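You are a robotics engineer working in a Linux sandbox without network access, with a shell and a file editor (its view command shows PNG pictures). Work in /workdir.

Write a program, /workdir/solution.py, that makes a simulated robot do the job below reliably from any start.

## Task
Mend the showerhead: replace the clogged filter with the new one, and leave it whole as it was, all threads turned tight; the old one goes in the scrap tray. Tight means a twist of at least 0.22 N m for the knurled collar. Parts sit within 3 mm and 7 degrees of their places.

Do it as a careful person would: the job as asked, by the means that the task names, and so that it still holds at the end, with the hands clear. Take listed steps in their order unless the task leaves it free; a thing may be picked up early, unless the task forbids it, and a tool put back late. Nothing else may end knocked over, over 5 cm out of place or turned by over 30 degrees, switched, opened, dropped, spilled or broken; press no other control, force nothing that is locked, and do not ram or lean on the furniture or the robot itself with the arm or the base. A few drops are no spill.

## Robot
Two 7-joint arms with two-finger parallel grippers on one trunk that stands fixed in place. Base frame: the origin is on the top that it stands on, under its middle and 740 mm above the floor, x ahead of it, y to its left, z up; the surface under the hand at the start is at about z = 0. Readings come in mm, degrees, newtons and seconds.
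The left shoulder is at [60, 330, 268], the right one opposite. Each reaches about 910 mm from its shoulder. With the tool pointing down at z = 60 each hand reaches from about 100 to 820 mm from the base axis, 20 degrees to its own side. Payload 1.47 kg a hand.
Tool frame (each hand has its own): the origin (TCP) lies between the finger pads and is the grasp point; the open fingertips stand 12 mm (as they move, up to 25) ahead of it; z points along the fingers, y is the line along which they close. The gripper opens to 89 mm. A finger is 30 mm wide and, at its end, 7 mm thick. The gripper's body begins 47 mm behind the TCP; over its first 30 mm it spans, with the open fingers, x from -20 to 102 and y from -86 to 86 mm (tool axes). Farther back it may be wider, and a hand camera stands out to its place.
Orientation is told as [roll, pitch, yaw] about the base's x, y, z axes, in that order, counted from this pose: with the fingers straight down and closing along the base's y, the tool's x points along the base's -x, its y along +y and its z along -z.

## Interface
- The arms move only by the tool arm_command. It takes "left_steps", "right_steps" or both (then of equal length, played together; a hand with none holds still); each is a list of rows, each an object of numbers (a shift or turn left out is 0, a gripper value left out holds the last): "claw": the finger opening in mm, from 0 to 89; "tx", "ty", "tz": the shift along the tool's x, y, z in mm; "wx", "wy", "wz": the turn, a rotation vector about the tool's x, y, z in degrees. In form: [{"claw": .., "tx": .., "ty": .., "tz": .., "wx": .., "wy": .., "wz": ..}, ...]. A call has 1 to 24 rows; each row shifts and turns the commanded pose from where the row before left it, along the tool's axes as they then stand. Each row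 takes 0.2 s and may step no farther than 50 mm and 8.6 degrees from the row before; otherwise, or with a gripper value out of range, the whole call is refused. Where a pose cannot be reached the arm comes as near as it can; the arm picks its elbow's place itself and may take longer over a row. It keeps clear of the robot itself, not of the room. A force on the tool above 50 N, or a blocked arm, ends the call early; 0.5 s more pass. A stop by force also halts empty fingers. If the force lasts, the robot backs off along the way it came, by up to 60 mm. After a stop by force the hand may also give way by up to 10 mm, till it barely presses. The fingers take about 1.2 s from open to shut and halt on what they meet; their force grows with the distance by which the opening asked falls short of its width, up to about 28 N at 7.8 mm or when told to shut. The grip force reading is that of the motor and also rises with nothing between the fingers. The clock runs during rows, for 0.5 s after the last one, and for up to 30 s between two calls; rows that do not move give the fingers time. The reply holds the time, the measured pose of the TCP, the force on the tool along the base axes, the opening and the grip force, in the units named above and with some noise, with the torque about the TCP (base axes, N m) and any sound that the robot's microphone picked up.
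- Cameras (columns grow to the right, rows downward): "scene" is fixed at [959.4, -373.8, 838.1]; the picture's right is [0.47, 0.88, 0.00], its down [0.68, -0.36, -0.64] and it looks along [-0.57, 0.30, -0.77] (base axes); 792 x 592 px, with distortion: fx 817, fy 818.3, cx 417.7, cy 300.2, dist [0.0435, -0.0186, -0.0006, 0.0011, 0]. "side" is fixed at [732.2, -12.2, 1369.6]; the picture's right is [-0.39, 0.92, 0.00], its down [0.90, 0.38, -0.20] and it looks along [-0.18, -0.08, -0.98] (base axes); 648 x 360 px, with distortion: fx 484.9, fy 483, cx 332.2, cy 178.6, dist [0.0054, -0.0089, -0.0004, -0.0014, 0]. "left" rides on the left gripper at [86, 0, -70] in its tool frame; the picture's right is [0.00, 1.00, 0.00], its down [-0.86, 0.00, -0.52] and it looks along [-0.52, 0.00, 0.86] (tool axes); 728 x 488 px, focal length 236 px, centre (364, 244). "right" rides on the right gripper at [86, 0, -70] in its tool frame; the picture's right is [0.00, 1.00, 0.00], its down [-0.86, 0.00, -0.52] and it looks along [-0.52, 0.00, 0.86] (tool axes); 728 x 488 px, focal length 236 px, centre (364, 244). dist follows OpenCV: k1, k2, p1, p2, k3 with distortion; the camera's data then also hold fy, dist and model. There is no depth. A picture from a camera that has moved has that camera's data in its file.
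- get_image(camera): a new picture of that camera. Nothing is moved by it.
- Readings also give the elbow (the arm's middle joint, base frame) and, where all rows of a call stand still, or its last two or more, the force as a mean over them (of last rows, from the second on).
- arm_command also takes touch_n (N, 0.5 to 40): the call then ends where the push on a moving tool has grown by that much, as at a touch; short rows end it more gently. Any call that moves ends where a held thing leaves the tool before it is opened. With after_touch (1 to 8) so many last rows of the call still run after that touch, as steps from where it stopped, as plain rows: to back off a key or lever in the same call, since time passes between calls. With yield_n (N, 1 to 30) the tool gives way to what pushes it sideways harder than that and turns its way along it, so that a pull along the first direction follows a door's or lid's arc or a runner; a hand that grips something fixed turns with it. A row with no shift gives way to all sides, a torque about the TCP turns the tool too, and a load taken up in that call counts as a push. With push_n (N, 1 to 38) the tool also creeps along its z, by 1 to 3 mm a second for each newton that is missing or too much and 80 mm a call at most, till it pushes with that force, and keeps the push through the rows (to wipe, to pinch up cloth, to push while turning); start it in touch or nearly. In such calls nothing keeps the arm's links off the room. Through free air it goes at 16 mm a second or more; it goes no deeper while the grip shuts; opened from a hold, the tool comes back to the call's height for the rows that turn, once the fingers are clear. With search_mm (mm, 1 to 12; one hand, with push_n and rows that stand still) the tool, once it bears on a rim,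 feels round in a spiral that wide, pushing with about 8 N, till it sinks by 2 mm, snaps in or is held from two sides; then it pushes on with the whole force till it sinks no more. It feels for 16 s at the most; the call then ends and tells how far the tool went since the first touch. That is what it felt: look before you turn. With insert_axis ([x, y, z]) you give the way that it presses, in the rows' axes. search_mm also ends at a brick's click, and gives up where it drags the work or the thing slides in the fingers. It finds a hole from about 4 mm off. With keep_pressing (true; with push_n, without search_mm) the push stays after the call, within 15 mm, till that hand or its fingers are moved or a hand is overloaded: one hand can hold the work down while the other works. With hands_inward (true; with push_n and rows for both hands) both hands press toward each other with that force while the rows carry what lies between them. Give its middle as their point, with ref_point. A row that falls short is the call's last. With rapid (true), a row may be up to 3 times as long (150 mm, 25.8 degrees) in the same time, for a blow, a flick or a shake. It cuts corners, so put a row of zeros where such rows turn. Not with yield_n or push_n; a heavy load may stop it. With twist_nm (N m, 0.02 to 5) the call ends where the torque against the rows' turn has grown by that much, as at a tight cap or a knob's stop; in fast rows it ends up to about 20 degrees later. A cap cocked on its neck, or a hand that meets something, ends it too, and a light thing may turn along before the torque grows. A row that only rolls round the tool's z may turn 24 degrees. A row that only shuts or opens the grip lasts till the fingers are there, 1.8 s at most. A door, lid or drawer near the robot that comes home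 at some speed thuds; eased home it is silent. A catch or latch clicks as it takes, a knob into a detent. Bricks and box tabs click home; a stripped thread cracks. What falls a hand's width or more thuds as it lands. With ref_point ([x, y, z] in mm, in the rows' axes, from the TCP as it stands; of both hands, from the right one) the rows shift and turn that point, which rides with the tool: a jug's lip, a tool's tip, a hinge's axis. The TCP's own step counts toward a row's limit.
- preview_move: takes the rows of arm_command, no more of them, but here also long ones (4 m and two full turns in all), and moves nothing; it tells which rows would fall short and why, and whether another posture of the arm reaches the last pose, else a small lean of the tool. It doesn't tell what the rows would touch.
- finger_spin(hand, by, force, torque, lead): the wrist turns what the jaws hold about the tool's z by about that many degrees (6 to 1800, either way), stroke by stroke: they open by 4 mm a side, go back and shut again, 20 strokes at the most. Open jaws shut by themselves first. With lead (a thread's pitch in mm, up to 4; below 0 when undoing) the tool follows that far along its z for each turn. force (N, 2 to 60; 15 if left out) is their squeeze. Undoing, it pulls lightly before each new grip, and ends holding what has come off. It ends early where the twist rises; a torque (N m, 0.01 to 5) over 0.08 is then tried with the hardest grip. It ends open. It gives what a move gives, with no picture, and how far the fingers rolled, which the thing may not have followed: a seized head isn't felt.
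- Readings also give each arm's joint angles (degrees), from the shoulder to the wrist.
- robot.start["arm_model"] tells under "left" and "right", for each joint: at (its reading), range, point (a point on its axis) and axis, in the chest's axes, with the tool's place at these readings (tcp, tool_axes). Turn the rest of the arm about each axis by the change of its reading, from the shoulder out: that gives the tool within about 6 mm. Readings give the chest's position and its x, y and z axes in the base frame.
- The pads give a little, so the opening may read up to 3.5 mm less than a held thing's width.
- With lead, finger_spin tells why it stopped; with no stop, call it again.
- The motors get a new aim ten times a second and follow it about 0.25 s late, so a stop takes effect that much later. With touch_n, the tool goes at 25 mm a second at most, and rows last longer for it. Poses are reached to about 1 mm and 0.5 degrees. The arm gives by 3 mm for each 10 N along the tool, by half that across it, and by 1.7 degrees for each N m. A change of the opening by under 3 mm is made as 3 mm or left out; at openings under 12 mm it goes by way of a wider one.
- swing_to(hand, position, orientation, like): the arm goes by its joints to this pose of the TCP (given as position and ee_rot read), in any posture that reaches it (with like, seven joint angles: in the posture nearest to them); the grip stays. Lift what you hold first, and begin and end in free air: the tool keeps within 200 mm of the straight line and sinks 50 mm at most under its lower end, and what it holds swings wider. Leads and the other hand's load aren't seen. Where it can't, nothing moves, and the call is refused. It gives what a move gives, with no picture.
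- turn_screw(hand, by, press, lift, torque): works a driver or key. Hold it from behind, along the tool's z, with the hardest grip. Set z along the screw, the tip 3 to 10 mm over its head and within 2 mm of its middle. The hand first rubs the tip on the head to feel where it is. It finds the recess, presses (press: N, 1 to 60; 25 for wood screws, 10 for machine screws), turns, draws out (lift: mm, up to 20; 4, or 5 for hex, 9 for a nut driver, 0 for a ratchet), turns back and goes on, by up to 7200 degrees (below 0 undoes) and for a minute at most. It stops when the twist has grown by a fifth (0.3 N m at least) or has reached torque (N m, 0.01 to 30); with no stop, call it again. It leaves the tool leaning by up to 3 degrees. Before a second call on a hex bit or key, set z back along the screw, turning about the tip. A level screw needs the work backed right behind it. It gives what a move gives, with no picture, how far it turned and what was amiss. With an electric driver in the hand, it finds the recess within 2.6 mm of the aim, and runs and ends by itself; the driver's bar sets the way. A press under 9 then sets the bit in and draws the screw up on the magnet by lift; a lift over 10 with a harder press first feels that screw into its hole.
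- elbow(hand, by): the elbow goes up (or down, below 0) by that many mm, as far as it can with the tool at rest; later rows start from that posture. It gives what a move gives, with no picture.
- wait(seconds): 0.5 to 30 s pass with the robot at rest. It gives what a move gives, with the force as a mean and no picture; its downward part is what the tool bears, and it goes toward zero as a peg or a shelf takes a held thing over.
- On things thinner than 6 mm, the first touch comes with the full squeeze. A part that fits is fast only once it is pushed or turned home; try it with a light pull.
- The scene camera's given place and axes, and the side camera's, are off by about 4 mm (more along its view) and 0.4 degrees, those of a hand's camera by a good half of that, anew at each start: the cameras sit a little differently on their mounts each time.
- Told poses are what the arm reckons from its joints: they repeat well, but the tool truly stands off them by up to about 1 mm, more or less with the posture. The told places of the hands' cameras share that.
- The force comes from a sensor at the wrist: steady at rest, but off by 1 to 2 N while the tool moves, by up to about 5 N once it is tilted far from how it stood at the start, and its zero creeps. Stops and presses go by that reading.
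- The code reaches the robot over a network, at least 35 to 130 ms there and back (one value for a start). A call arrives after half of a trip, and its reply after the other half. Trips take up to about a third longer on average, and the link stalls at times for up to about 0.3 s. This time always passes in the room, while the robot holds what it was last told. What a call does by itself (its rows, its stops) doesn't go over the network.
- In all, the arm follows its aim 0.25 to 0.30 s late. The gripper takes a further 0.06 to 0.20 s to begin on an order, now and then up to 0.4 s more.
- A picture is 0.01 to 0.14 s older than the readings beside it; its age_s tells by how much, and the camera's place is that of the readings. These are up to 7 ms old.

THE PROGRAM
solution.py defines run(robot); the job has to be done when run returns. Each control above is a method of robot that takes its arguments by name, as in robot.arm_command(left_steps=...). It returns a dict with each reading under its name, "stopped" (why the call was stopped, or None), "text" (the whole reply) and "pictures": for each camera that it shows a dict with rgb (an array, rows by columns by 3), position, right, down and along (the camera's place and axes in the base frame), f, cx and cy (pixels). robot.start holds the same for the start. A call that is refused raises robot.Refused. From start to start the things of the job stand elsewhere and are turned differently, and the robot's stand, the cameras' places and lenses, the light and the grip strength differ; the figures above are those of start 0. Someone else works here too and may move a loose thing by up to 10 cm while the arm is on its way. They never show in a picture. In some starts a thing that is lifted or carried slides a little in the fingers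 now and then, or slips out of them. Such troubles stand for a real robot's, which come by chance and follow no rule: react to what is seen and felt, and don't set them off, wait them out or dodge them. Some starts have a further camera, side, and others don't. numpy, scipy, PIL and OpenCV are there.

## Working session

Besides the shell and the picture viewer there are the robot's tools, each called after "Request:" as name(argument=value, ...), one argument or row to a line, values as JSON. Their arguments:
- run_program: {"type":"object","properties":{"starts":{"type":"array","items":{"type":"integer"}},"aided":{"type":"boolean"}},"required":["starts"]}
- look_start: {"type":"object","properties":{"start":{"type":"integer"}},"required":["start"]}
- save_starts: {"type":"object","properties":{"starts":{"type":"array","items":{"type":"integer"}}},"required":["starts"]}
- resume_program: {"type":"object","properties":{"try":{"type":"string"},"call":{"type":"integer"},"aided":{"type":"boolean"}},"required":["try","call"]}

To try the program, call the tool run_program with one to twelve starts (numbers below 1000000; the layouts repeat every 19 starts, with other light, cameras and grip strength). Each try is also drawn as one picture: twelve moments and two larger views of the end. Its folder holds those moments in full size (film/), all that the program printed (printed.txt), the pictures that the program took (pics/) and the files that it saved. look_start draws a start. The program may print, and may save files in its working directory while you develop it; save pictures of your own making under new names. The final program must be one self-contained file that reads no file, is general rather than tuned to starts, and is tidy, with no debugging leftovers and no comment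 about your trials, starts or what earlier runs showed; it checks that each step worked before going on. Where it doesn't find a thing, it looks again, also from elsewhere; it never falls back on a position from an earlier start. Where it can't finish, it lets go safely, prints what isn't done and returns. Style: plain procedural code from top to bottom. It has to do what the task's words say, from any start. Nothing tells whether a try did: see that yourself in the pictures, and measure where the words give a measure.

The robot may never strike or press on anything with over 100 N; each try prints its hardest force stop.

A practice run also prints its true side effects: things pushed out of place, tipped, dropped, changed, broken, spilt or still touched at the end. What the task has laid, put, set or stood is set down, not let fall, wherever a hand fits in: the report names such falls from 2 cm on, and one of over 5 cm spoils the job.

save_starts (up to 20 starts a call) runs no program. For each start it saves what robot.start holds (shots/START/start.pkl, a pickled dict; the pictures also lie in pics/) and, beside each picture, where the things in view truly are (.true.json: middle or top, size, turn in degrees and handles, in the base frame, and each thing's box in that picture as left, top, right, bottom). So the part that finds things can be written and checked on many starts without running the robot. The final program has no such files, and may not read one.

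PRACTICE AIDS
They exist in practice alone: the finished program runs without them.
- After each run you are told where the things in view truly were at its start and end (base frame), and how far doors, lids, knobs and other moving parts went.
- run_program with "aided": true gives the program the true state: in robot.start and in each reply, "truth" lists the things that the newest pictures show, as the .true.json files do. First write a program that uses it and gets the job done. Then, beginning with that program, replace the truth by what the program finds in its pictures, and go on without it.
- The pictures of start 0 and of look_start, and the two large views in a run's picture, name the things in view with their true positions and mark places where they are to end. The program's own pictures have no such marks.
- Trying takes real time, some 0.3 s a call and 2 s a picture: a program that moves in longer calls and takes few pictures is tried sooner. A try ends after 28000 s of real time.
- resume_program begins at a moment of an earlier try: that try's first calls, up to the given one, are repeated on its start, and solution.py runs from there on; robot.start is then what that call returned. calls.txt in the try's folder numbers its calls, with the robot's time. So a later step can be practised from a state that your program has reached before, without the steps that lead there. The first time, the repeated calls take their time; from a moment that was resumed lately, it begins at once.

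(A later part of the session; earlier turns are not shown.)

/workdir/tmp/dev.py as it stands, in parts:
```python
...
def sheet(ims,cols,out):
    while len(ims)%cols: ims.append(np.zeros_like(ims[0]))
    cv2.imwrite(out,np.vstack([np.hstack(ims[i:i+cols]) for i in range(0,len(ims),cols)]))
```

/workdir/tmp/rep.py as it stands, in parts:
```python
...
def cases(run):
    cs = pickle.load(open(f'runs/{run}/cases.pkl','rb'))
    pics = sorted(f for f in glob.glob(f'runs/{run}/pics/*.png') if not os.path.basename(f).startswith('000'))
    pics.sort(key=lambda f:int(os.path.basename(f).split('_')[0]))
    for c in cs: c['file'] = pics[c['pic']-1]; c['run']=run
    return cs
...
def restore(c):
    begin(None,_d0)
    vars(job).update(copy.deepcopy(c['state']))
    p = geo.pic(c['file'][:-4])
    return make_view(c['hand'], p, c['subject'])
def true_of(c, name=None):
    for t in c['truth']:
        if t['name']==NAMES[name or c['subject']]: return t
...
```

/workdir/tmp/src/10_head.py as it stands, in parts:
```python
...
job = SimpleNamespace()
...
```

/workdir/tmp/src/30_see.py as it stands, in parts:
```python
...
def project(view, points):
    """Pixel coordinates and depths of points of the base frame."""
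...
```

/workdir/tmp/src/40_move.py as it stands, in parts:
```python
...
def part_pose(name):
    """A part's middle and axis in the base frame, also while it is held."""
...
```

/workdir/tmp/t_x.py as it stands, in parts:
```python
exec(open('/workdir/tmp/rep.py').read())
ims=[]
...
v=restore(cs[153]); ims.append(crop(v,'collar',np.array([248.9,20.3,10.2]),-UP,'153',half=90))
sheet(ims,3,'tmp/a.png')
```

```bash
cd /workdir; cat tmp/src/60_carry.py tmp/src/70_job.py
```

```text
# ---------------------------------------------------------------- picking up and putting down

def opening_for(name):
    return SHAPES[name].width + 19


def way_down_costs(hand, poses, name, where):
    """What speaks against going straight down to each pose with the jaws open for a part."""
    width = opening_for(name)
    above = raised(poses, np.maximum(clear_height(poses) - lowest_finger(poses, width), 75))
    costs = np.maximum(pose_costs(hand, poses, width, (name, where)), pose_costs(hand, above, width))
    for pose in job.unreached[hand]:
        alike = np.exp(-(wrapped(poses[:, 5] - pose[5]) / 60) ** 2 - ((poses[:, 4] - pose[4]) / 15) ** 2)
        costs += (np.linalg.norm((poses - pose)[:, :2], axis=1) < 60) * (5 + 15 * alike)
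    whim = job.doubt * (1 + np.cos(np.radians(poses[:, 5] + 7 * poses[:, 4] + 97 * job.doubt)))
    return costs + abs(poses[:, 4]) / 6 + whim


def grasp_poses(name, pitches, yaws):
    """Poses in which the jaws take a part across its axis; a part that leans or lies decides the yaw."""
    part, shape = job.parts[name], SHAPES[name]
    if abs(part.axis[2]) < 0.97:
        yaws = yaws + wrapped(2 * (bearing(part.axis) - yaws)) / 2
    poses = poses_at(part.centre, pitches, yaws)
    standing = abs(part.axis[2]) > 0.7
    corner = -15 * np.clip(poses[:, 4] / 45, -1, 1) * standing
    anchor = np.c_[corner, 0 * corner, 0 * corner + fingertip(shape.width) - (0 if standing else 9)]
    poses[:, :3] -= (tool_axes(poses) @ anchor[..., None])[..., 0]
    lowest, floor = lowest_finger(poses, shape.width), part.centre[2] - support(name, part.axis)
    poses[:, 2] += np.maximum(part.centre[2] + shape.grip if standing else lowest, floor + 1) - lowest
    return poses


def setting_poses(name, centre, axis, floors, pitch, yaws):
    """Poses in which a part, held at (centre, axis) in the tool's axes, just reaches points of a floor."""
    poses = poses_at(np.repeat(floors, len(yaws), axis=0), pitch, np.tile(yaws, len(floors)))
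    axes = tool_axes(poses)
    poses[:, :3] += support(name, axes[0] @ axis) * UP - axes @ centre
    return poses


def upright_pitch(axis):
    """The pitch at which a part whose axis lies so in the tool's axes stands upright."""
    return np.degrees(np.arctan2(axis[0], -axis[2]))


def free_spots(name, next_hand):
    """Free places on the mat near the showerhead that a hand reaches well, and what speaks against each."""
    taken = (height_map(3, (name,)) > 0) | (job.inside < 40) | (grown(job.mat.astype(np.uint8), 8) == 0)
    places = spread(job.head, 360, 24)
    room = CELL * map_at(cv2.distanceTransform(1 - taken.astype(np.uint8), cv2.DIST_L2, 5), places)
    away = np.linalg.norm(places - job.head, axis=1)
    reach = np.linalg.norm((places - SHOULDER[next_hand])[:, :2], axis=1)
    costs = away / 50 + np.clip(75 - room, 0, None) / 6 + np.clip(abs(reach - 460) - 180, 0, None) / 5
    costs[(room < 45) | (away < 115)] = BLOCKED
    for spoiled in job.spoiled:
        costs[np.linalg.norm((places - spoiled)[:, :2], axis=1) < 70] = BLOCKED
    best = np.argsort(costs)[:30]
    return places[best], costs[best]


def choose_setting(name, hand, centre, axis, goal, yaw):
    """Where and how best to put down a held part: at its goal or, to take it anew, on the table. (cost, where, pose)"""
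    upright, yaws = upright_pitch(axis), yaw + np.arange(-180, 180, 20)
    options = []
    if goal == "head" and hand == job.hand and abs(upright) < 32:
        options.append((0, "head", upright, [seat_of(name) - SHAPES[name].height / 2 * UP], [0]))
    if goal == "tray":
        floors = job.tray * [1, 1, 0] + TRAY_FLOOR * UP + np.outer([0, -20, 20], heading(job.tray[2]))
        options += [(min(abs(pitch - upright) / 3, 12), "tray", pitch, floors, [0, 3, 3])
                    for pitch in (upright, 0, -20, -40, 20, 40) if -50 < pitch < 68]
    for tilt, regrasps in ((0, 0), (90, 1), (-90, 1), (180, 2)):
        if -50 < wrapped(upright + tilt) < 68:
            options.append((60 * (regrasps + (goal != "table")), "table", wrapped(upright + tilt), None, None))
    best = (BLOCKED, None, None)
    for penalty, where, pitch, floors, floor_costs in sorted(options, key=lambda option: option[0]):
        if penalty >= best[0]:
            break
        if where == "table":
            floors, floor_costs = free_spots(name, OTHER[hand] if goal == "tray" else job.hand)
        poses = setting_poses(name, centre, axis, floors, pitch, yaws)
        poses[:, 2] += np.maximum(floors[0][2] + 0.5 - lowest_finger(poses, SHAPES[name].width), 0)
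        costs = way_down_costs(hand, poses, name, where)
        costs += penalty + np.repeat(floor_costs, len(yaws)) + abs(poses[:, 5] - yaw) / 40
        tilt, middles = wrapped(pitch - upright), np.repeat(floors, len(yaws), axis=0) + 40 * UP
        if where == "table" and 45 < abs(tilt) < 135:
            again = [poses_at(middles, lean, poses[:, 5] + 180 * (lean * tilt < 0)) for lean in (45, -35)]
            costs += np.minimum(*(way_down_costs(hand, grasps, name, where) for grasps in again)).clip(0, 100)
        if costs.min() < best[0]:
            best = costs.min(), where, poses[costs.argmin()]
    return best


def choose_grasp(name, goal, hands):
    """The grasp from which a part best gets on toward its goal: (cost, hand, pose)."""
    part, options = job.parts[name], []
    for hand in hands:
        for pitch in (0, 15, -15, 30, -30, 45, -40, 55):
            poses = grasp_poses(name, pitch, part.yaw + np.arange(-180, 180, 15))
            costs = way_down_costs(hand, poses, name, part.where) + 2 * (hand != job.hand)
            edge_on = abs(tool_axes(poses) @ unit(job.mount[hand][0] - 15 * UP) @ part.axis) < 0.4
            costs += abs(wrapped(poses[:, 5] - part.yaw)) / 40 + 12 * edge_on * ("filter" not in name)
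            sides = np.sign(np.round(heading(poses[:, 5]) @ part.axis / 0.4))
            for side in np.unique(sides):
                i = np.argmin(costs + BLOCKED * (sides != side))
                options.append((costs[i], hand, poses[i]))
    best = (BLOCKED, None, None)
    for cost, hand, pose in sorted(options, key=lambda option: option[0]):
        if cost >= best[0]:
            break
        axes = tool_axes(pose)
        cost += choose_setting(name, hand, (part.centre - pose[:3]) @ axes, part.axis @ axes, goal, pose[5])[0]
        if cost < best[0]:
            best = cost, hand, pose
    return best


def confirm(name, hand, reach):
    """Measures a part anew, and raises Trouble if it lies too differently for the grasp that was chosen."""
    part = job.parts[name]
    centre, axis = part.centre, part.axis
    sight(name, hand, reach)
    if np.linalg.norm(part.centre - centre) > 15 or angle_between(part.axis, axis) > 25:
        raise Trouble(f"the {name} lies otherwise than was thought")


def pick(name, goal):
    """Takes a part: looks at it from above, goes down around it, looks again, shuts the jaws and lifts it."""
    part, opening = job.parts[name], opening_for(name)
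    _, hand, pose = choose_grasp(name, goal, [job.hand] if part.where == "head" else SHOULDER)
    if hand is None:
        map_table([look(camera) for camera in job.cameras])
        map_obstacles()
        lose(name, "cannot be taken where it seems to be")
    set_jaws(hand, opening)
    travel(hand, raised(pose, max(clear_height(pose) - lowest_finger(pose, opening), 40)), pose)
    confirm(name, hand, 24)
    for _ in range(3):
        pose = grasp_poses(name, pose[4], pose[5:])[0]
        if job.aim[hand][2] > pose[2] + 20:
            move(hand, raised(pose, job.aim[hand][2] - pose[2]))
        if move(hand, pose, step=5, touch_n=5):
            if job.aim[hand][2] > pose[2] + 3:
                raise Trouble(f"the fingers met something on the way to the {name}")
            move(hand, raised(job.aim[hand], 1))
        if part.where != "head":
            confirm(name, hand, 8)
        if np.linalg.norm((grasp_poses(name, pose[4], pose[5:])[0] - tool_pose(hand))[:2]) < 2.5:
            break
    else:
        raise Trouble(f"the {name} does not stay between the jaws")
    pose = tool_pose(hand)
    centre, axis = (part.centre - pose[:3]) @ tool_axes(pose), part.axis @ tool_axes(pose)
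    width = set_jaws(hand, 0)
    if not -4 < width - SHAPES[name].width < 7:
        set_jaws(hand, opening)
        raise Trouble(f"the jaws did not shut on the {name}")
    part.where, part.hand, part.width, part.yaw = "hand", hand, width, pose[5]
    part.centre, part.axis = centre * [1, 0, 1], unit(axis * [1, 0, 1])
    rise(hand)


def let_go(name, where):
    """Opens the jaws, looks whether the part has stayed, and takes the hand up."""
    part = job.parts[name]
    leave(name, where)
    part.yaw = job.aim[part.hand][5]
    set_jaws(part.hand, opening_for(name))
    sight(name, part.hand, 24)
    rise(part.hand)


def hover(name, pose, offsets=((0, 0),)):
    """Takes a held part to a clear height over a pose, at the first of some offsets (ahead, up) that has room."""
    part = job.parts[name]
    bottom = pose[2] + (tool_axes(pose) @ part.centre)[2] - support(name, tool_axes(pose) @ part.axis)
    above = raised(pose, clear_height(pose) - min(bottom, lowest_finger(pose, part.width)))
    poses = np.array([above + np.r_[ahead * heading(pose[5]) + up * UP, 0, 0, 0] for ahead, up in offsets])
    travel(part.hand, poses[np.argmin(pose_costs(part.hand, poses, part.width) + 3 * np.arange(len(poses)))], pose)


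def set_down(name, where, pose):
    """Lowers a held part onto the table or into the tray until it touches, if the place is as it was thought to be."""
    part = job.parts[name]
    hand, centre, axis = part.hand, part.centre, part.axis
    floor = (pose[:3] + tool_axes(pose) @ centre) * [1, 1, 0] + (where == "tray") * TRAY_FLOOR * UP
    hover(name, pose)
    view = close_look(hand, name)
    check_grip(name, view)
    if where == "tray":
        tray = find_tray([view] + [look(camera) for camera in job.cameras if camera not in SHOULDER], job.tray, 144)
        if tray is not None and np.linalg.norm((tray - job.tray)[:2]) > 12:
            job.tray = tray
            raise Trouble("the scrap tray has been moved")
    else:
        hide_things(view, None)
        pixels, seen = in_sight(view, spread(floor, 32, 4))
        if ((sample(colour_map(view, "mat"), pixels) < 0.15) & seen).mean() > 0.15:
            job.spoiled.append(floor)
            raise Trouble("something lies on the place")
    if np.linalg.norm(part.centre - centre) > 4 or angle_between(part.axis, axis) > 5:
        raise Trouble(f"the {name} has slid in the fingers")
    move(hand, raised(pose, 25), step=20)
    move(hand, raised(pose, -10), step=2.5, touch_n=4)
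    if job.aim[hand][2] > pose[2] + 12:
        job.spoiled.append(floor)
        raise Trouble(f"the {name} met something on the way down")
    let_go(name, where)


def insert(name, pose):
    """Lowers a held part into the showerhead, centred on the part below it, until it is felt to be on its seat."""
    part, hand, shape = job.parts[name], job.hand, SHAPES[name]
    below, seat = (None, *STACK)[STACK.index(name)], seat_of(name)[2]
    for shift in np.outer([0, 0, 2, -2], heading(pose[5])):
        hover(name, pose, ((45, 0), (25, 30), (0, 70)))
        if not check_grip(name, close_look(hand, name)):
            break
        if abs(upright_pitch(part.axis) - pose[4]) > 8:
            raise Trouble(f"the {name} has turned in the fingers")
        if below:
            sight(below, hand, 0)
            if not has_arrived(below, "head"):
                raise Trouble(f"the {below} does not sit in its place")
        mouth = job.parts[below].centre if below else job.head
        floors = [place * [1, 1, 0] + shift + (z - shape.height / 2) * UP
                  for place, z in ((mouth, shape.entry + 5), (job.head, seat - 4))]
        above, home = setting_poses(name, part.centre, part.axis, floors, upright_pitch(part.axis), pose[5:])
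        move(hand, raised(above, max(job.aim[hand][2] - above[2], 0)), above, step=10)
        move(hand, raised(above, -12), home, step=2, touch_n=5)
        if part_pose(name)[0][2] < seat + 2.5:
            return let_go(name, "head")
        rise(hand)
    bring(name, "table")
    raise Trouble(f"the {name} did not go in")


def has_arrived(name, goal):
    part = job.parts[name]
    if part.where == goal == "head":
        return np.linalg.norm(part.centre - seat_of(name)) < 3.5 and angle_between(part.axis, UP) < 7
    return part.where == goal


def bring(name, goal):
    """Gets a part to the "table", the "tray" or the "head", by way of the table if it must be taken anew."""
    part = job.parts[name]
    for _ in range(5):
        if part.where == "lost":
            search(name)
        if has_arrived(name, goal):
            return
        if name == "collar" and (job.collar_height < THREAD_START or has_arrived(name, "head")):
            unscrew()
        elif part.where != "hand":
            pick(name, goal)
        _, where, pose = choose_setting(name, part.hand, part.centre, part.axis, goal, part.yaw)
        if where is None:
            raise Trouble(f"there is no room to put down the {name}")
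        if where == "head":
            insert(name, pose)
        else:
            set_down(name, where, pose)
    raise Trouble(f"the {name} does not get to the {goal}")


# ---------------------------------------------------------------- the collar's thread

def turning_pose(yaw, lower=0.0):
    shape = SHAPES["collar"]
    return poses_at(job.head + (job.collar_height + shape.grip + fingertip(shape.width) - lower) * UP, 0, yaw)[0]


def choose_hand():
    """Picks the hand that works at the showerhead, and the yaws between which it has room to turn the collar."""
    yaws, options = np.arange(0, 360, 10), []
    for hand in SHOULDER:
        job.hand = hand
        poses = np.array([turning_pose(yaw) for yaw in yaws])
        above = np.maximum(*(pose_costs(hand, raised(poses, z), 76, ("head",)) for z in (27, 65)))
        costs = np.maximum(pose_costs(hand, poses, STROKE_OPENING, ("head",)), above)
        errands = sum(min(choose_grasp(name, goal, hands)[0], 80)
                      for name, goal, hands in (("old filter", "tray", [hand]), ("new filter", "head", SHOULDER)))
        cramped = job.wall is not None and job.wall[3] - SHOULDER[hand] @ job.wall[:3] < 200
        costs += abs(wrapped(yaws - bearing(SHOULDER[hand] - job.head))) / 200 + 2 * cramped
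        for stroke, penalty in ((120, 0), (90, 4), (60, 10), (40, 20)):
            for i, yaw in enumerate(yaws):
                window = np.roll(costs, -i)[:stroke // 10 + 1]
                options.append((window.max() + window.mean() + penalty + errands / 5, hand, yaw, stroke, above))
    cost, job.hand, yaw, stroke, above = min(options, key=lambda option: option[0])
    if cost >= BLOCKED:
        look_toward(job.hand, job.head)
        look_around()
        map_obstacles()
        raise Trouble("neither hand has room to turn the collar")
    job.yaws = np.array([yaw, yaw + stroke], float)
    job.view_yaws = [end + way * 10 * np.cumprod(above[(int(end) // 10 + way * np.arange(1, 7)) % 36] < 2.5).sum()
                     for end, way in zip(job.yaws, (-1, 1))]
    for part in job.parts.values():
        part.yaw = job.yaws.mean()


def reach_collar(yaw):
    pose = turning_pose(yaw)
    set_jaws(job.hand, STROKE_OPENING)
    travel(job.hand, raised(pose, 55), pose)
    if move(job.hand, pose, step=5, touch_n=6):
        raise Trouble("the fingers met something on the way to the collar")


def grip_collar(yaw):
    """Opens the jaws around the collar, turns them to a yaw and shuts them. Gives the twist read while they are open."""
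    move(job.hand, turning_pose(yaw), claw=STROKE_OPENING)
    rest = job.reading[job.hand + "_torque"][2]
    if abs(set_jaws(job.hand, 0) - SHAPES["collar"].width) > 4:
        raise Trouble("the jaws did not shut on the collar")
    return rest


def unscrew():
    """Undoes the collar stroke by stroke until a light pull lifts it, and keeps it in the hand."""
    (low, high), hand, collar = job.yaws, job.hand, job.parts["collar"]
    rise_per_stroke = THREAD_PITCH * (high - low) / 360
    reach_collar(low)
    for _ in range(int(2600 / (high - low))):
        grip_collar(low)
        job.collar_height = min(job.collar_height + rise_per_stroke, THREAD_START)
        move(hand, turning_pose(high))
        if job.collar_height > THREAD_START - 1 and not move(hand, turning_pose(high, -10), step=2, touch_n=5):
            shape = SHAPES["collar"]
            collar.where, collar.hand, collar.width, collar.yaw = "hand", hand, shape.width, high
            collar.centre, collar.axis = (fingertip(shape.width) + shape.grip) * UP, -UP
            job.collar_height = THREAD_START
            return check_hold(hand)
    raise Trouble("the collar does not come off")


def screw_on():
    """Turns the collar down until the twist rises, then tightens it in small steps, reading the twist after each."""
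    (low, high), hand = job.yaws, job.hand
    reach_collar(high)
    for _ in range(int(1900 / (high - low))):
        grip_collar(high)
        end = turning_pose(low, 1 + THREAD_PITCH * (high - low) / 360)
        stopped = move(hand, turning_pose(high, 1), end, twist_nm=0.28)
        descent = THREAD_PITCH * wrapped(high - job.aim[hand][5]) / 360
        job.collar_height = max(job.collar_height - descent, SHAPES["collar"].seat)
        job.parts["collar"].centre = seat_of("collar")
        if stopped:
            break
    rest, twists = grip_collar(high), [0, 0]
    for yaw in np.arange(high - 3, low, -3):
        move(hand, turning_pose(yaw))
        twists.append(abs(job.reading[hand + "_torque"][2] - rest))
        if min(twists[-2:]) > TIGHT:
            break
    set_jaws(hand, STROKE_OPENING)
    rise(hand)
    return sorted(twists)[-2]


def collar_is_down():
    """Whether the collar has made all the turns of its thread, or else is seen where it sat at first."""
    seat = SHAPES["collar"].seat
    places = job.head + np.outer(np.arange(seat - 3, THREAD_START + 3, 0.5), UP)
    score, centre, _ = best_fit(close_look(job.hand, "collar"), "collar", [(places, UP)], (0.5, 0.5, 3, 1, 1, 1))
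    return job.collar_height < seat + 1 or score > 0.35 and centre[2] < seat + 2


def put_together():
    """Puts the parts in from the bottom up, and tightens the collar. Those above a part that is amiss go aside first."""
    for i, name in enumerate(STACK):
        if not has_arrived(name, "head"):
            for upper in STACK[:i:-1]:
                if job.parts[upper].where in ("hand", "head"):
                    bring(upper, "table")
            bring(name, "head")
    twist = screw_on()
    if twist < 0.3 or not collar_is_down():
        unscrew()
        raise Trouble("the collar did not get tight on its seat")
    print(f"The collar is tightened with {twist:.2f} N m.")


# ---------------------------------------------------------------- the job

def begin(robot, start):
    vars(job).clear()
    job.robot, job.reading, job.dice, job.doubt = robot, dict(start), np.random.default_rng(0), 0
    job.head = job.tray = job.leaflet = job.wall = None
    job.collar_height = SHAPES["collar"].seat
    job.parts = {name: SimpleNamespace(where="head", centre=None, axis=UP, yaw=0, misses=[]) for name in SHAPES}
    job.parts["new filter"].where = "lost"
    job.cells, job.mat, job.spoiled = cell_centres(), np.zeros((CELLS, CELLS), bool), []
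    job.cameras, job.aim, job.mount, job.unreached = list(start["pictures"]), {}, {}, {"left": [], "right": []}
    for hand in SHOULDER:
        pose, picture = tool_pose(hand), start["pictures"][hand]
        axes = np.array([picture["right"], picture["down"], picture["along"]])
        job.mount[hand] = (picture["position"] - pose[:3]) @ tool_axes(pose), axes @ tool_axes(pose)
        job.aim[hand] = pose


def get_clear():
    """Opens empty jaws that are shut on something, and takes both hands up from the parts."""
    for hand in SHOULDER:
        if not held_by(hand) and job.reading[hand + "_finger_force"] > 8 and job.reading[hand + "_width"] > 4:
            set_jaws(hand, min(job.reading[hand + "_width"] + 12, 89))
        if job.head is not None:
            rise(hand)


def persist(tries, step, *arguments):
    """Does a step, and after any trouble gets clear and does it again, each time less bound to its first choices."""
    for attempt in range(tries):
        job.doubt = attempt / 2
        try:
            if attempt:
                get_clear()
            return step(*arguments)
        except Trouble as trouble:
            print(f"Trouble: {trouble}.")
            reason = trouble
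    raise GiveUp(reason)


def withdraw():
    """Sets down what a hand still holds, and takes both hands high up."""
    for hand in SHOULDER:
        name = held_by(hand)
        try:
            if name:
                persist(3, bring, name, "table")
        except GiveUp:
            if held_by(hand):
                leave(name, "lost")
                move(hand, raised(job.aim[hand], -job.aim[hand][2]), step=5, touch_n=4)
                set_jaws(hand, opening_for(name))
    persist(3, get_clear)
    for hand in SHOULDER:
        if job.aim[hand][2] < 280:
            look_toward(hand, job.head)


def run(robot):
    begin(robot, robot.start)
    steps = [("finding the showerhead and the tray", 1, survey, robot.start),
             ("finding the new filter", 3, search, "new filter"),
             ("choosing a hand", 4, choose_hand),
             ("measuring the showerhead", 3, calibrate),
             ("taking the collar off", 15, bring, "collar", "table"),
             ("taking the spray face off", 15, bring, "face", "table"),
             ("taking the diffuser disc off", 15, bring, "disc", "table"),
             ("putting the clogged filter in the scrap tray", 15, bring, "old filter", "tray"),
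             ("putting the showerhead together with the new filter", 40, put_together)]
    try:
        while steps:
            persist(*steps[0][1:])
            steps.pop(0)
    except GiveUp as reason:
        print(f"Stopped, as {reason}. Not done: {'; '.join(step[0] for step in steps)}.")
    try:
        withdraw()
    except (Trouble, GiveUp) as reason:
        print(f"The hands are not clear: {reason}.")
    if not steps:
        print("The new filter is in, the showerhead is whole and tight, and the clogged filter is in the scrap tray.")
```

```bash
cd /workdir; cat tmp/debug_tail.py tmp/drop_tail.py tmp/rep.py tmp/dev.py tmp/v.sh tmp/log.sh tmp/ed.py
```

```text
# ================================================================ development logging only
import time as _time
_NAMES = {"collar": "knurled collar", "face": "spray face", "disc": "diffuser disc", "old filter": "clogged filter", "new filter": "new filter"}
_D = SimpleNamespace(truth=[], pics=0, calls=0, score=0, t=0)
def _true(name):
    for t in _D.truth:
        if t["name"] == _NAMES[name]: return t
def _tt(name):
    t = _true(name)
    return "" if t is None else f"TRUE {t['centre']} tilt {t['tilt']} yaw {t['yaw']}"
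def _f(v, n=1): return np.round(np.asarray(v, float), n).tolist()
class _Robot:
    def __init__(self, robot): self._r = robot; self.start = robot.start; self.Refused = robot.Refused
    def __getattr__(self, name):
        def call(**k):
            r = getattr(self._r, name)(**k); _D.calls += 1; _D.t = r.get("t", _D.t)
            if name == "get_image": _D.pics += 1; _D.truth = r.get("truth", [])
            if name == "preview_move" and "every row" not in r["text"]: print("      preview:", r["text"][:300].replace("\n", " "))
            ex = {k: v for k, v in r.items() if not k.startswith(("left_", "right_", "chest", "text", "truth", "pictures", "stopped", "t")) and "allow" not in k and "stops so far" not in k}
            if ex and name not in ("preview_move", "elbow") and "as much as was asked" not in str(ex): print("      extra:", name, str(ex)[:300])
            return r
        return call
def _wrap(fn, before=None, after=None):
    old = globals()[fn]
    def new(*a, **k):
        if before: before(*a, **k)
        r = old(*a, **k)
        if after: after(r, *a, **k)
        return r
    new.__name__ = fn; globals()[fn] = new
def _tag(): return f"[c{_D.calls} p{_D.pics} t{_D.t:.0f}]"
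def _bf(r, *a, **k): _D.scores = getattr(_D, "scores", []) + [round(float(r[0]), 2)]
_wrap("best_fit", after=_bf)
def _sc():
    s, _D.scores = getattr(_D, "scores", []), []
    return s
def _s0(*a, **k): _sc()
def _sight(r, name, hand, reach):
    p = job.parts[name]; print("   sight", _tag(), name, hand, _sc(), p.where, _f(p.centre), _f(p.axis, 2), _tt(name))
_wrap("sight", _s0, _sight)
def _cg0(name, view): _sc(); _D.prev = job.parts[name].centre.copy(), job.parts[name].axis.copy()
def _cg(r, name, view):
    p = job.parts[name]; print("   grip ", _tag(), name, _sc(), "in hand", _f(p.centre), round(upright_pitch(p.axis), 1), "change", _f(p.centre - _D.prev[0]), "->", _f(part_pose(name)[0]), _tt(name))
_wrap("check_grip", _cg0, _cg)
_wrap("persist", lambda n, step, *a: print("==", _tag(), step.__name__, [x for x in a if isinstance(x, str)], "cpu", round(_time.process_time())))
_wrap("travel", after=lambda r, hand, goal, then=None: print("   travel", _tag(), hand, _f(goal, 0), "off", _f(tool_pose(hand) - job.aim[hand]), "j", _f(job.reading[hand + "_joint angles"], 0), "elb", round(np.linalg.norm(job.reading[hand + "_elbow"] - arm_model(hand, job.aim[hand][None])[0][0, 0, :3]))))
_wrap("make_way", after=lambda r, hand, path: print("   make_way", hand, _f(job.aim[hand], 0), "j", _f(job.reading[hand + "_joint angles"], 0), "elb", job.reading[hand + "_elbow"]))
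_wrap("choose_hand", after=lambda r: print("   hand", job.hand, job.yaws, _f(job.view_yaws)))
_wrap("survey", after=lambda r, s: print("   head", _f(job.head), "tray", _f(job.tray), "leaflet", None if job.leaflet is None else _f(job.leaflet), job.cameras))
_wrap("calibrate", _s0, lambda r: print("   head", _f(job.head), "error", _f(job.mount[job.hand][0], 2), _sc(), _tt("face")))
_wrap("spot_part", after=lambda r, name, v: print("   spot", _tag(), name, round(float(r[0]), 2), r[1] is not None and (_f(r[1]), _f(r[2], 2))))
def _mv(r, hand, *c, **k):
    if k.get("touch_n") or (k.get("twist_nm") and r):
        n = held_by(hand)
        print("      move", _tag(), r, _f(tool_pose(hand)), "goal", _f(c[-1]), "F", job.reading[hand + "_wrist_force"], "T", job.reading[hand + "_torque"], "w", job.reading[hand + "_width"], _f(part_pose(n)[0]) if n else "")
_wrap("move", after=_mv)
import pickle as _pickle, copy as _copy
_D.cases = []
def _case(r, hand, subject):
    state = {k: _copy.deepcopy(getattr(job, k, None)) for k in ("parts", "head", "tray", "leaflet", "mount", "aim", "collar_height", "hand")}
    state["reading"] = {k: v for k, v in job.reading.items() if k.startswith(("left_", "right_"))}
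    _D.cases.append(dict(pic=_D.pics, hand=hand, subject=subject, state=state, truth=_D.truth))
_wrap("close_look", after=_case)
_wrap("collar_is_down", _s0, lambda r: print("   down", r, _sc(), job.collar_height, _D.last[1].round(1), _tt("collar"), _tt("face")))
_wrap("best_fit", after=lambda r, *a, **k: setattr(_D, "last", r))
_wrap("grip_collar", after=lambda r, yaw: print("      stroke", _tag(), _f(tool_pose(job.hand)), "aim", _f(job.aim[job.hand][:3]), "F", job.reading[job.hand + "_wrist_force"], "w", job.reading[job.hand + "_width"]) if getattr(_D, "strokes", 0) else 0)
_run = run
def run(robot):
    try:
        _run(_Robot(robot))
    finally:
        _pickle.dump(_D.cases, open("cases.pkl", "wb"))
    print(("." * 99 + "\n") * 0 + "END", _tag(), "cpu", round(_time.process_time()))

# ================================================================ practice only: drop each part once, tilted, to test the recovery
_dropped = set()
_insert0, _choose0 = insert, choose_grasp
_rng = np.random.default_rng(int(_time.time()))
def insert(name, pose):
    if name in DROPS and name not in _dropped:
        part = job.parts[name]; hand = part.hand
        floors, fc = free_spots(name, job.hand)
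        yaws = part.yaw + np.arange(-180, 180, 20)
        poses = setting_poses(name, part.centre, part.axis, floors, 66, yaws)
        poses[:, 2] += 12
        costs = way_down_costs(hand, poses, name, "table") + np.repeat(fc, len(yaws)) + abs(poses[:, 5] - part.yaw) / 40
        p = poses[costs.argmin()]
        hover(name, p)
        move(hand, raised(p, _rng.uniform(25, 70)))
        _dropped.add(name); leave(name, "lost"); set_jaws(hand, 89); call("wait", seconds=2)
        raise Trouble(f"TEST DROP of {name}")
    return _insert0(name, pose)
def choose_grasp(name, goal, hands):
    r = _choose0(name, goal, hands)
    if name in DROPS and goal == "head" and name not in _dropped and r[1] == job.hand and job.parts[name].where == "table" and getattr(job, "yaws", None) is not None and job.parts["old filter"].where == "tray":
        poses = grasp_poses(name, -28, job.parts[name].yaw + np.arange(-180, 180, 15))
        costs = way_down_costs(r[1], poses, name, "table") + abs(wrapped(poses[:, 5] - job.parts[name].yaw)) / 40
        if costs.min() < 30: return r[0], r[1], poses[costs.argmin()]
    return r
DROPS = STACK
_call0 = call
def call(control, **k):
    if _D.calls > 900 and not getattr(_D, "cut", 0):
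        _D.cut = 1; raise GiveUp("too many calls")
    return _call0(control, **k)
exec(open('/workdir/tmp/dev.py').read())
import copy
NAMES = {"collar": "knurled collar", "face": "spray face", "disc": "diffuser disc", "old filter": "clogged filter", "new filter": "new filter"}
def cases(run):
    cs = pickle.load(open(f'runs/{run}/cases.pkl','rb'))
    pics = sorted(f for f in glob.glob(f'runs/{run}/pics/*.png') if not os.path.basename(f).startswith('000'))
    pics.sort(key=lambda f:int(os.path.basename(f).split('_')[0]))
    for c in cs: c['file'] = pics[c['pic']-1]; c['run']=run
    return cs
_d0 = geo.load(0)
def restore(c):
    begin(None,_d0)
    vars(job).update(copy.deepcopy(c['state']))
    p = geo.pic(c['file'][:-4])
    return make_view(c['hand'], p, c['subject'])
def true_of(c, name=None):
    for t in c['truth']:
        if t['name']==NAMES[name or c['subject']]: return t
def restore_full(c, s):
    d=geo.load(s); begin(None,d)
    views=[make_view(k,p) for k,p in d['pictures'].items()]
    map_table(views); vars(job).update(copy.deepcopy(c['state']))
    for f in sorted(glob.glob(f"runs/{c['run']}/pics/*.png"), key=lambda f:int(os.path.basename(f).split('_')[0]))[4:12]:
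        cam=f[:-4].split('_')[-1]
        p=geo.pic(f[:-4])
        if cam in SHOULDER:
            A=np.array([p['right'],p['down'],p['along']]).T@job.mount[cam][1]
            job.reading[cam+'_position']=list(np.array(p['position'])-A@job.mount[cam][0])
            map_table([make_view(cam,p)])
    vars(job).update(copy.deepcopy(c['state'])); map_obstacles()
import sys,os,glob,json,pickle,time,re
sys.path.insert(0,'/workdir/tmp')
exec(''.join(open(f).read() for f in sorted(glob.glob('/workdir/tmp/src/[0-9]*.py'))))
import geo
def truth_of(s):
    T={}
    for f in glob.glob(f'shots/{s}/pics/*.true.json'):
        for x in json.load(open(f))['things']: T[x['name']]=x
    return T
def draw(im,view,name,centre,axis,col=(0,0,255),sc=1):
    p,_,_=outline(name,centre,axis,view.eye,1.5)
    uv,ok=in_sight(view,centre+p)
    for (u,v),o in zip((uv+.5)*sc-.5,ok):
        if o and 0<=v<im.shape[0]-1 and 0<=u<im.shape[1]-1: im[int(round(v)),int(round(u))]=col
def crop(view,name,centre,axis,txt='',half=60,sc=3):
    im=cv2.resize(np.clip(view.rgb[:,:,::-1]*1.2,0,255).astype(np.uint8),None,fx=sc,fy=sc,interpolation=cv2.INTER_CUBIC)
    draw(im,view,name,centre,axis,sc=sc)
    u,v=(project(view,centre)[0]*sc).astype(int); h=half*sc
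    im=cv2.copyMakeBorder(im,h,h,h,h,0); u=min(max(u,0),im.shape[1]-2*h); v=min(max(v,0),im.shape[0]-2*h)
    im=im[v:v+2*h,u:u+2*h].copy(); cv2.putText(im,txt,(3,12),0,.42,(0,255,255),1); return im
def sheet(ims,cols,out):
    while len(ims)%cols: ims.append(np.zeros_like(ims[0]))
    cv2.imwrite(out,np.vstack([np.hstack(ims[i:i+cols]) for i in range(0,len(ims),cols)]))
#!/bin/bash
# v.sh run from to
sed -n '/put_together/,$p' /workdir/runs/$1/printed.txt | grep -v "preview\|make_way\|stops so far" | cut -c1-260 | sed 's/ off \[.*\] j / j /; s/ goal .* w / w /; s/\.0\([],]\)/\1/g; s/, /,/g; s/^ *//' | sed -n "${2:-1},${3:-150}p" | cut -c1-170
#!/bin/bash
# short view of runs: troubles, extras, steps
for d in "$@"; do echo "#### $d"; grep -E "Trouble|extra|preview|Stopped|Traceback|Error|END|hand |head \[.*(tray|error)|tight|not clear|spot" /workdir/runs/$d/printed.txt | grep -v "in hand" | cut -c1-190; done
H,P,S,M,F,C,J=['/workdir/tmp/src/'+n+'.py' for n in ('10_head','20_plan','30_see','40_move','50_find','60_carry','70_job')]
DBG='/workdir/tmp/debug_tail.py'
def sub(f,a,b):
    s=open(f).read(); assert s.count(a)>=1,(f,a); assert s.count(a)==1,('many',f,a); open(f,'w').write(s.replace(a,b))
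def func(f,name,text):
    s=open(f).read(); i=s.index('def '+name+'('); j=s.find('\n\n\n',i); j=len(s.rstrip('\n')) if j<0 else j
    open(f,'w').write(s[:i]+text.strip('\n')+s[j:])
```

```bash
cd /workdir; tmp/v.sh 027_start16 1 50; ls runs/027_start16/pics | head -60 | tr '\n' ' '
```

```text
== [c141 p26 t279] put_together [] cpu 44
travel [c144 p26 t285] right [358,-128,108,0,-28,210] j [21,11,12,123,-0,73,4] elb 11
sight [c146 p27 t286] new filter right [0.68,0.68] table [354.5,-132.7,30] [0.01,-0,1] TRUE [355,-132,30] tilt 0 yaw -26.0
move [c148 p27 t293] False [356.9,-130.9,67.3,-0.2,-28,-150.1] w 53.5 
sight [c150 p28 t294] new filter right [0.64] table [354.1,-132.8,30.3] [0.01,0,1] TRUE [355,-132,30] tilt 0 yaw -26.0
travel [c155 p28 t304] right [349,-102,99,0,66,-210] j [-62,-16,133,146,-63,63,151] elb 57
Trouble: TEST DROP of new filter.
spot [c163 p32 t310] new filter 0.43 ([371,-116,17.5],[0.92,-0.38,0])
travel [c171 p32 t336] right [381,-120,101,0,45,-382] j [-46,52,72,117,-14,76,-118] elb 210
sight [c173 p33 t337] new filter right [0.57,0.61] table [366.9,-111.3,17.4] [0.88,-0.48,0] TRUE [361,-108,17] tilt 91 yaw -120.0
move [c175 p33 t345] False [376.8,-116.5,28.6,0.2,44.9,-28.6] w 53.5 
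sight [c177 p34 t346] new filter right [0.61] table [366.6,-111.2,17.2] [0.88,-0.48,0.01] TRUE [361,-108,17] tilt 91 yaw -120.0
travel [c182 p34 t356] right [396,-116,116,0,-45,-29] j [-12,-7,62,148,-62,44,-51] elb 30
grip  [c184 p35 t357] new filter [0.43,0.49] in hand [-0.8,-0.6,15.8] -41.0 change [-0.7,-0.6,-0.3] -> [405.5,-121.5,105.5] TRUE [406,-121,98] tilt 179 yaw -154.0
move [c186 p35 t362] True [396.4,-115.8,48.4,0.2,-44.9,-28.6] w 34.9 [406.5,-121.9,37.7]
sight [c189 p36 t365] new filter right [0.25,0.49] table [408.9,-121.2,34.1] [0.21,-0.18,0.96] TRUE [407,-122,30] tilt 180 yaw -153.0
travel [c193 p36 t374] right [409,-121,107,0,0,-41] j [-7,-1,38,140,2,41,-109] elb 4
sight [c195 p37 t375] new filter right [0.53,0.62] table [409.9,-124.4,30] [-0,0,1] TRUE [407,-122,30] tilt 180 yaw -153.0
move [c197 p37 t382] False [409.6,-124.6,63.2,-0.2,-0.2,-41.2] w 53.5 
sight [c199 p38 t383] new filter right [0.53] table [406.8,-121,29.9] [0.01,-0.01,-1] TRUE [407,-122,30] tilt 180 yaw -153.0
Trouble: the new filter lies otherwise than was thought.
travel [c203 p38 t392] right [404,-119,107,0,-30,-29] j [-15,-8,56,148,-43,33,-74] elb 33
sight [c205 p39 t394] new filter right [0.43,0.49] table [417.5,-128.4,30] [-0.02,0,1] TRUE [407,-122,30] tilt 180 yaw -153.0
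Trouble: the new filter lies otherwise than was thought.
travel [c208 p39 t401] right [417,-128,103,0,0,-29] j [-6,0,35,140,-0,40,-122] elb 0
sight [c210 p40 t402] new filter right [0.46,0.63] table [417.4,-129,30.9] [0.31,-0.18,-0.93] TRUE [407,-122,30] tilt 180 yaw -153.0
Trouble: the new filter lies otherwise than was thought.
travel [c213 p40 t414] right [427,-135,106,0,55,-30] j [-15,35,29,104,20,87,-143] elb 63
sight [c215 p41 t415] new filter right [0.56,0.88] table [403.7,-115.1,31] [-0.15,0.26,-0.95] TRUE [407,-122,30] tilt 180 yaw -153.0
Trouble: the new filter lies otherwise than was thought.
travel [c218 p41 t427] right [401,-110,108,0,-40,-59] j [-1,16,55,130,-53,72,-35] elb 63
sight [c220 p42 t428] new filter right [0.39,0.42] table [418.5,-136.9,30] [0,0,1] TRUE [407,-122,30] tilt 180 yaw -153.0
Trouble: the new filter lies otherwise than was thought.
travel [c223 p42 t436] right [419,-137,103,0,0,-89] j [-22,-1,50,140,1,40,-64] elb 4
sight [c225 p43 t437] new filter right [0.49,0.67] table [403.3,-131.6,30.6] [-0.14,-0.35,-0.93] TRUE [407,-122,30] tilt 180 yaw -153.0
Trouble: the new filter lies otherwise than was thought.
travel [c233 p43 t463] left [401,-137,108,0,-40,69] j [52,56,27,59,-46,103,-33] elb 43
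sight [c235 p44 t464] new filter left [0.42,0.43] table [412.3,-106,30.1] [-0.01,-0,1] TRUE [407,-122,30] tilt 180 yaw -153.0
Trouble: the new filter lies otherwise than was thought.
travel [c242 p44 t480] right [412,-106,103,0,0,-194] j [-29,3,61,138,-4,41,49] elb 13
sight [c244 p45 t481] new filter right [0.64,0.72] table [403.2,-122,30] [0,-0,1] TRUE [407,-122,30] tilt 180 yaw -153.0
Trouble: the new filter lies otherwise than was thought.
travel [c247 p45 t489] right [403,-122,103,0,0,91] j [-38,-3,69,141,5,41,116] elb 16
sight [c249 p46 t490] new filter right [0.64,0.72] table [406.6,-118,30] [-0.01,-0,1] TRUE [407,-122,30] tilt 180 yaw -153.0
move [c251 p46 t497] False [406,-117.5,63.3,-0.3,-0.1,-268.9] w 53.5 
sight [c253 p47 t498] new filter right [0.63] table [407,-122.7,29.9] [0,0.02,-1] TRUE [407,-122,30] tilt 180 yaw -153.0
Trouble: the new filter lies otherwise than was thought.
travel [c259 p47 t514] right [406,-119,107,0,-30,-74] j [-8,15,54,128,-41,68,-34] elb 58
sight [c261 p48 t515] new filter right [0.43,0.44] table [410.5,-133.3,29.9] [-0,0.02,1] TRUE [407,-122,30] tilt 180 yaw -153.0
Trouble: the new filter lies otherwise than was thought.
000_left.json 000_left.png 000_right.json 000_right.png 000_scene.json 000_scene.png 000_side.json 000_side.png 010_scene.json 010_scene.png 011_right.json 011_right.png 012_left.json 012_left.png 013_side.json 013_side.png 014_scene.json 014_scene.png 015_right.json 015_right.png 016_left.json 016_left.png 017_side.json 017_side.png 024_right.json 024_right.png 027_right.json 027_right.png 031_right.json 031_right.png 035_right.json 035_right.png 038_right.json 038_right.png 097_right.json 097_right.png 103_right.json 103_right.png 110_right.json 110_right.png 119_right.json 119_right.png 124_right.json 124_right.png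 131_right.json 131_right.png 140_right.json 140_right.png 146_right.json 146_right.png 152_right.json 152_right.png 161_right.json 161_right.png 162_scene.json 162_scene.png 163_side.json 163_side.png 168_right.json 168_right.png 
```

```bash
cd /workdir; cat > tmp/t_f16.py <<'EOF'
exec(open('/workdir/tmp/rep.py').read())
cs=cases('027_start16')
ims=[]
for c in cs:
    if c['subject']=='new filter' and 28<=c['pic']<=48:
        v=restore(c); t=true_of(c)
        ce,ax=part_pose('new filter')
        cen=np.array(t['centre']) if t else ce
        im=cv2.resize(np.clip(v.rgb[:,:,::-1]*1.2,0,255).astype(np.uint8),None,fx=3,fy=3,interpolation=cv2.INTER_CUBIC)
        u,w=(project(v,cen)[0]*3).astype(int); h=180
        im=cv2.copyMakeBorder(im,h,h,h,h,0); im=im[w:w+2*h,u:u+2*h].copy()
        cv2.putText(im,f"{c['pic']} {t and t['tilt']} {job.parts['new filter'].where}",(3,12),0,.45,(0,255,255),1)
        ims.append(im)
print(len(ims))
sheet(ims[:12],4,'tmp/a.png')
EOF
python3 tmp/t_f16.py
```

```text
17
```

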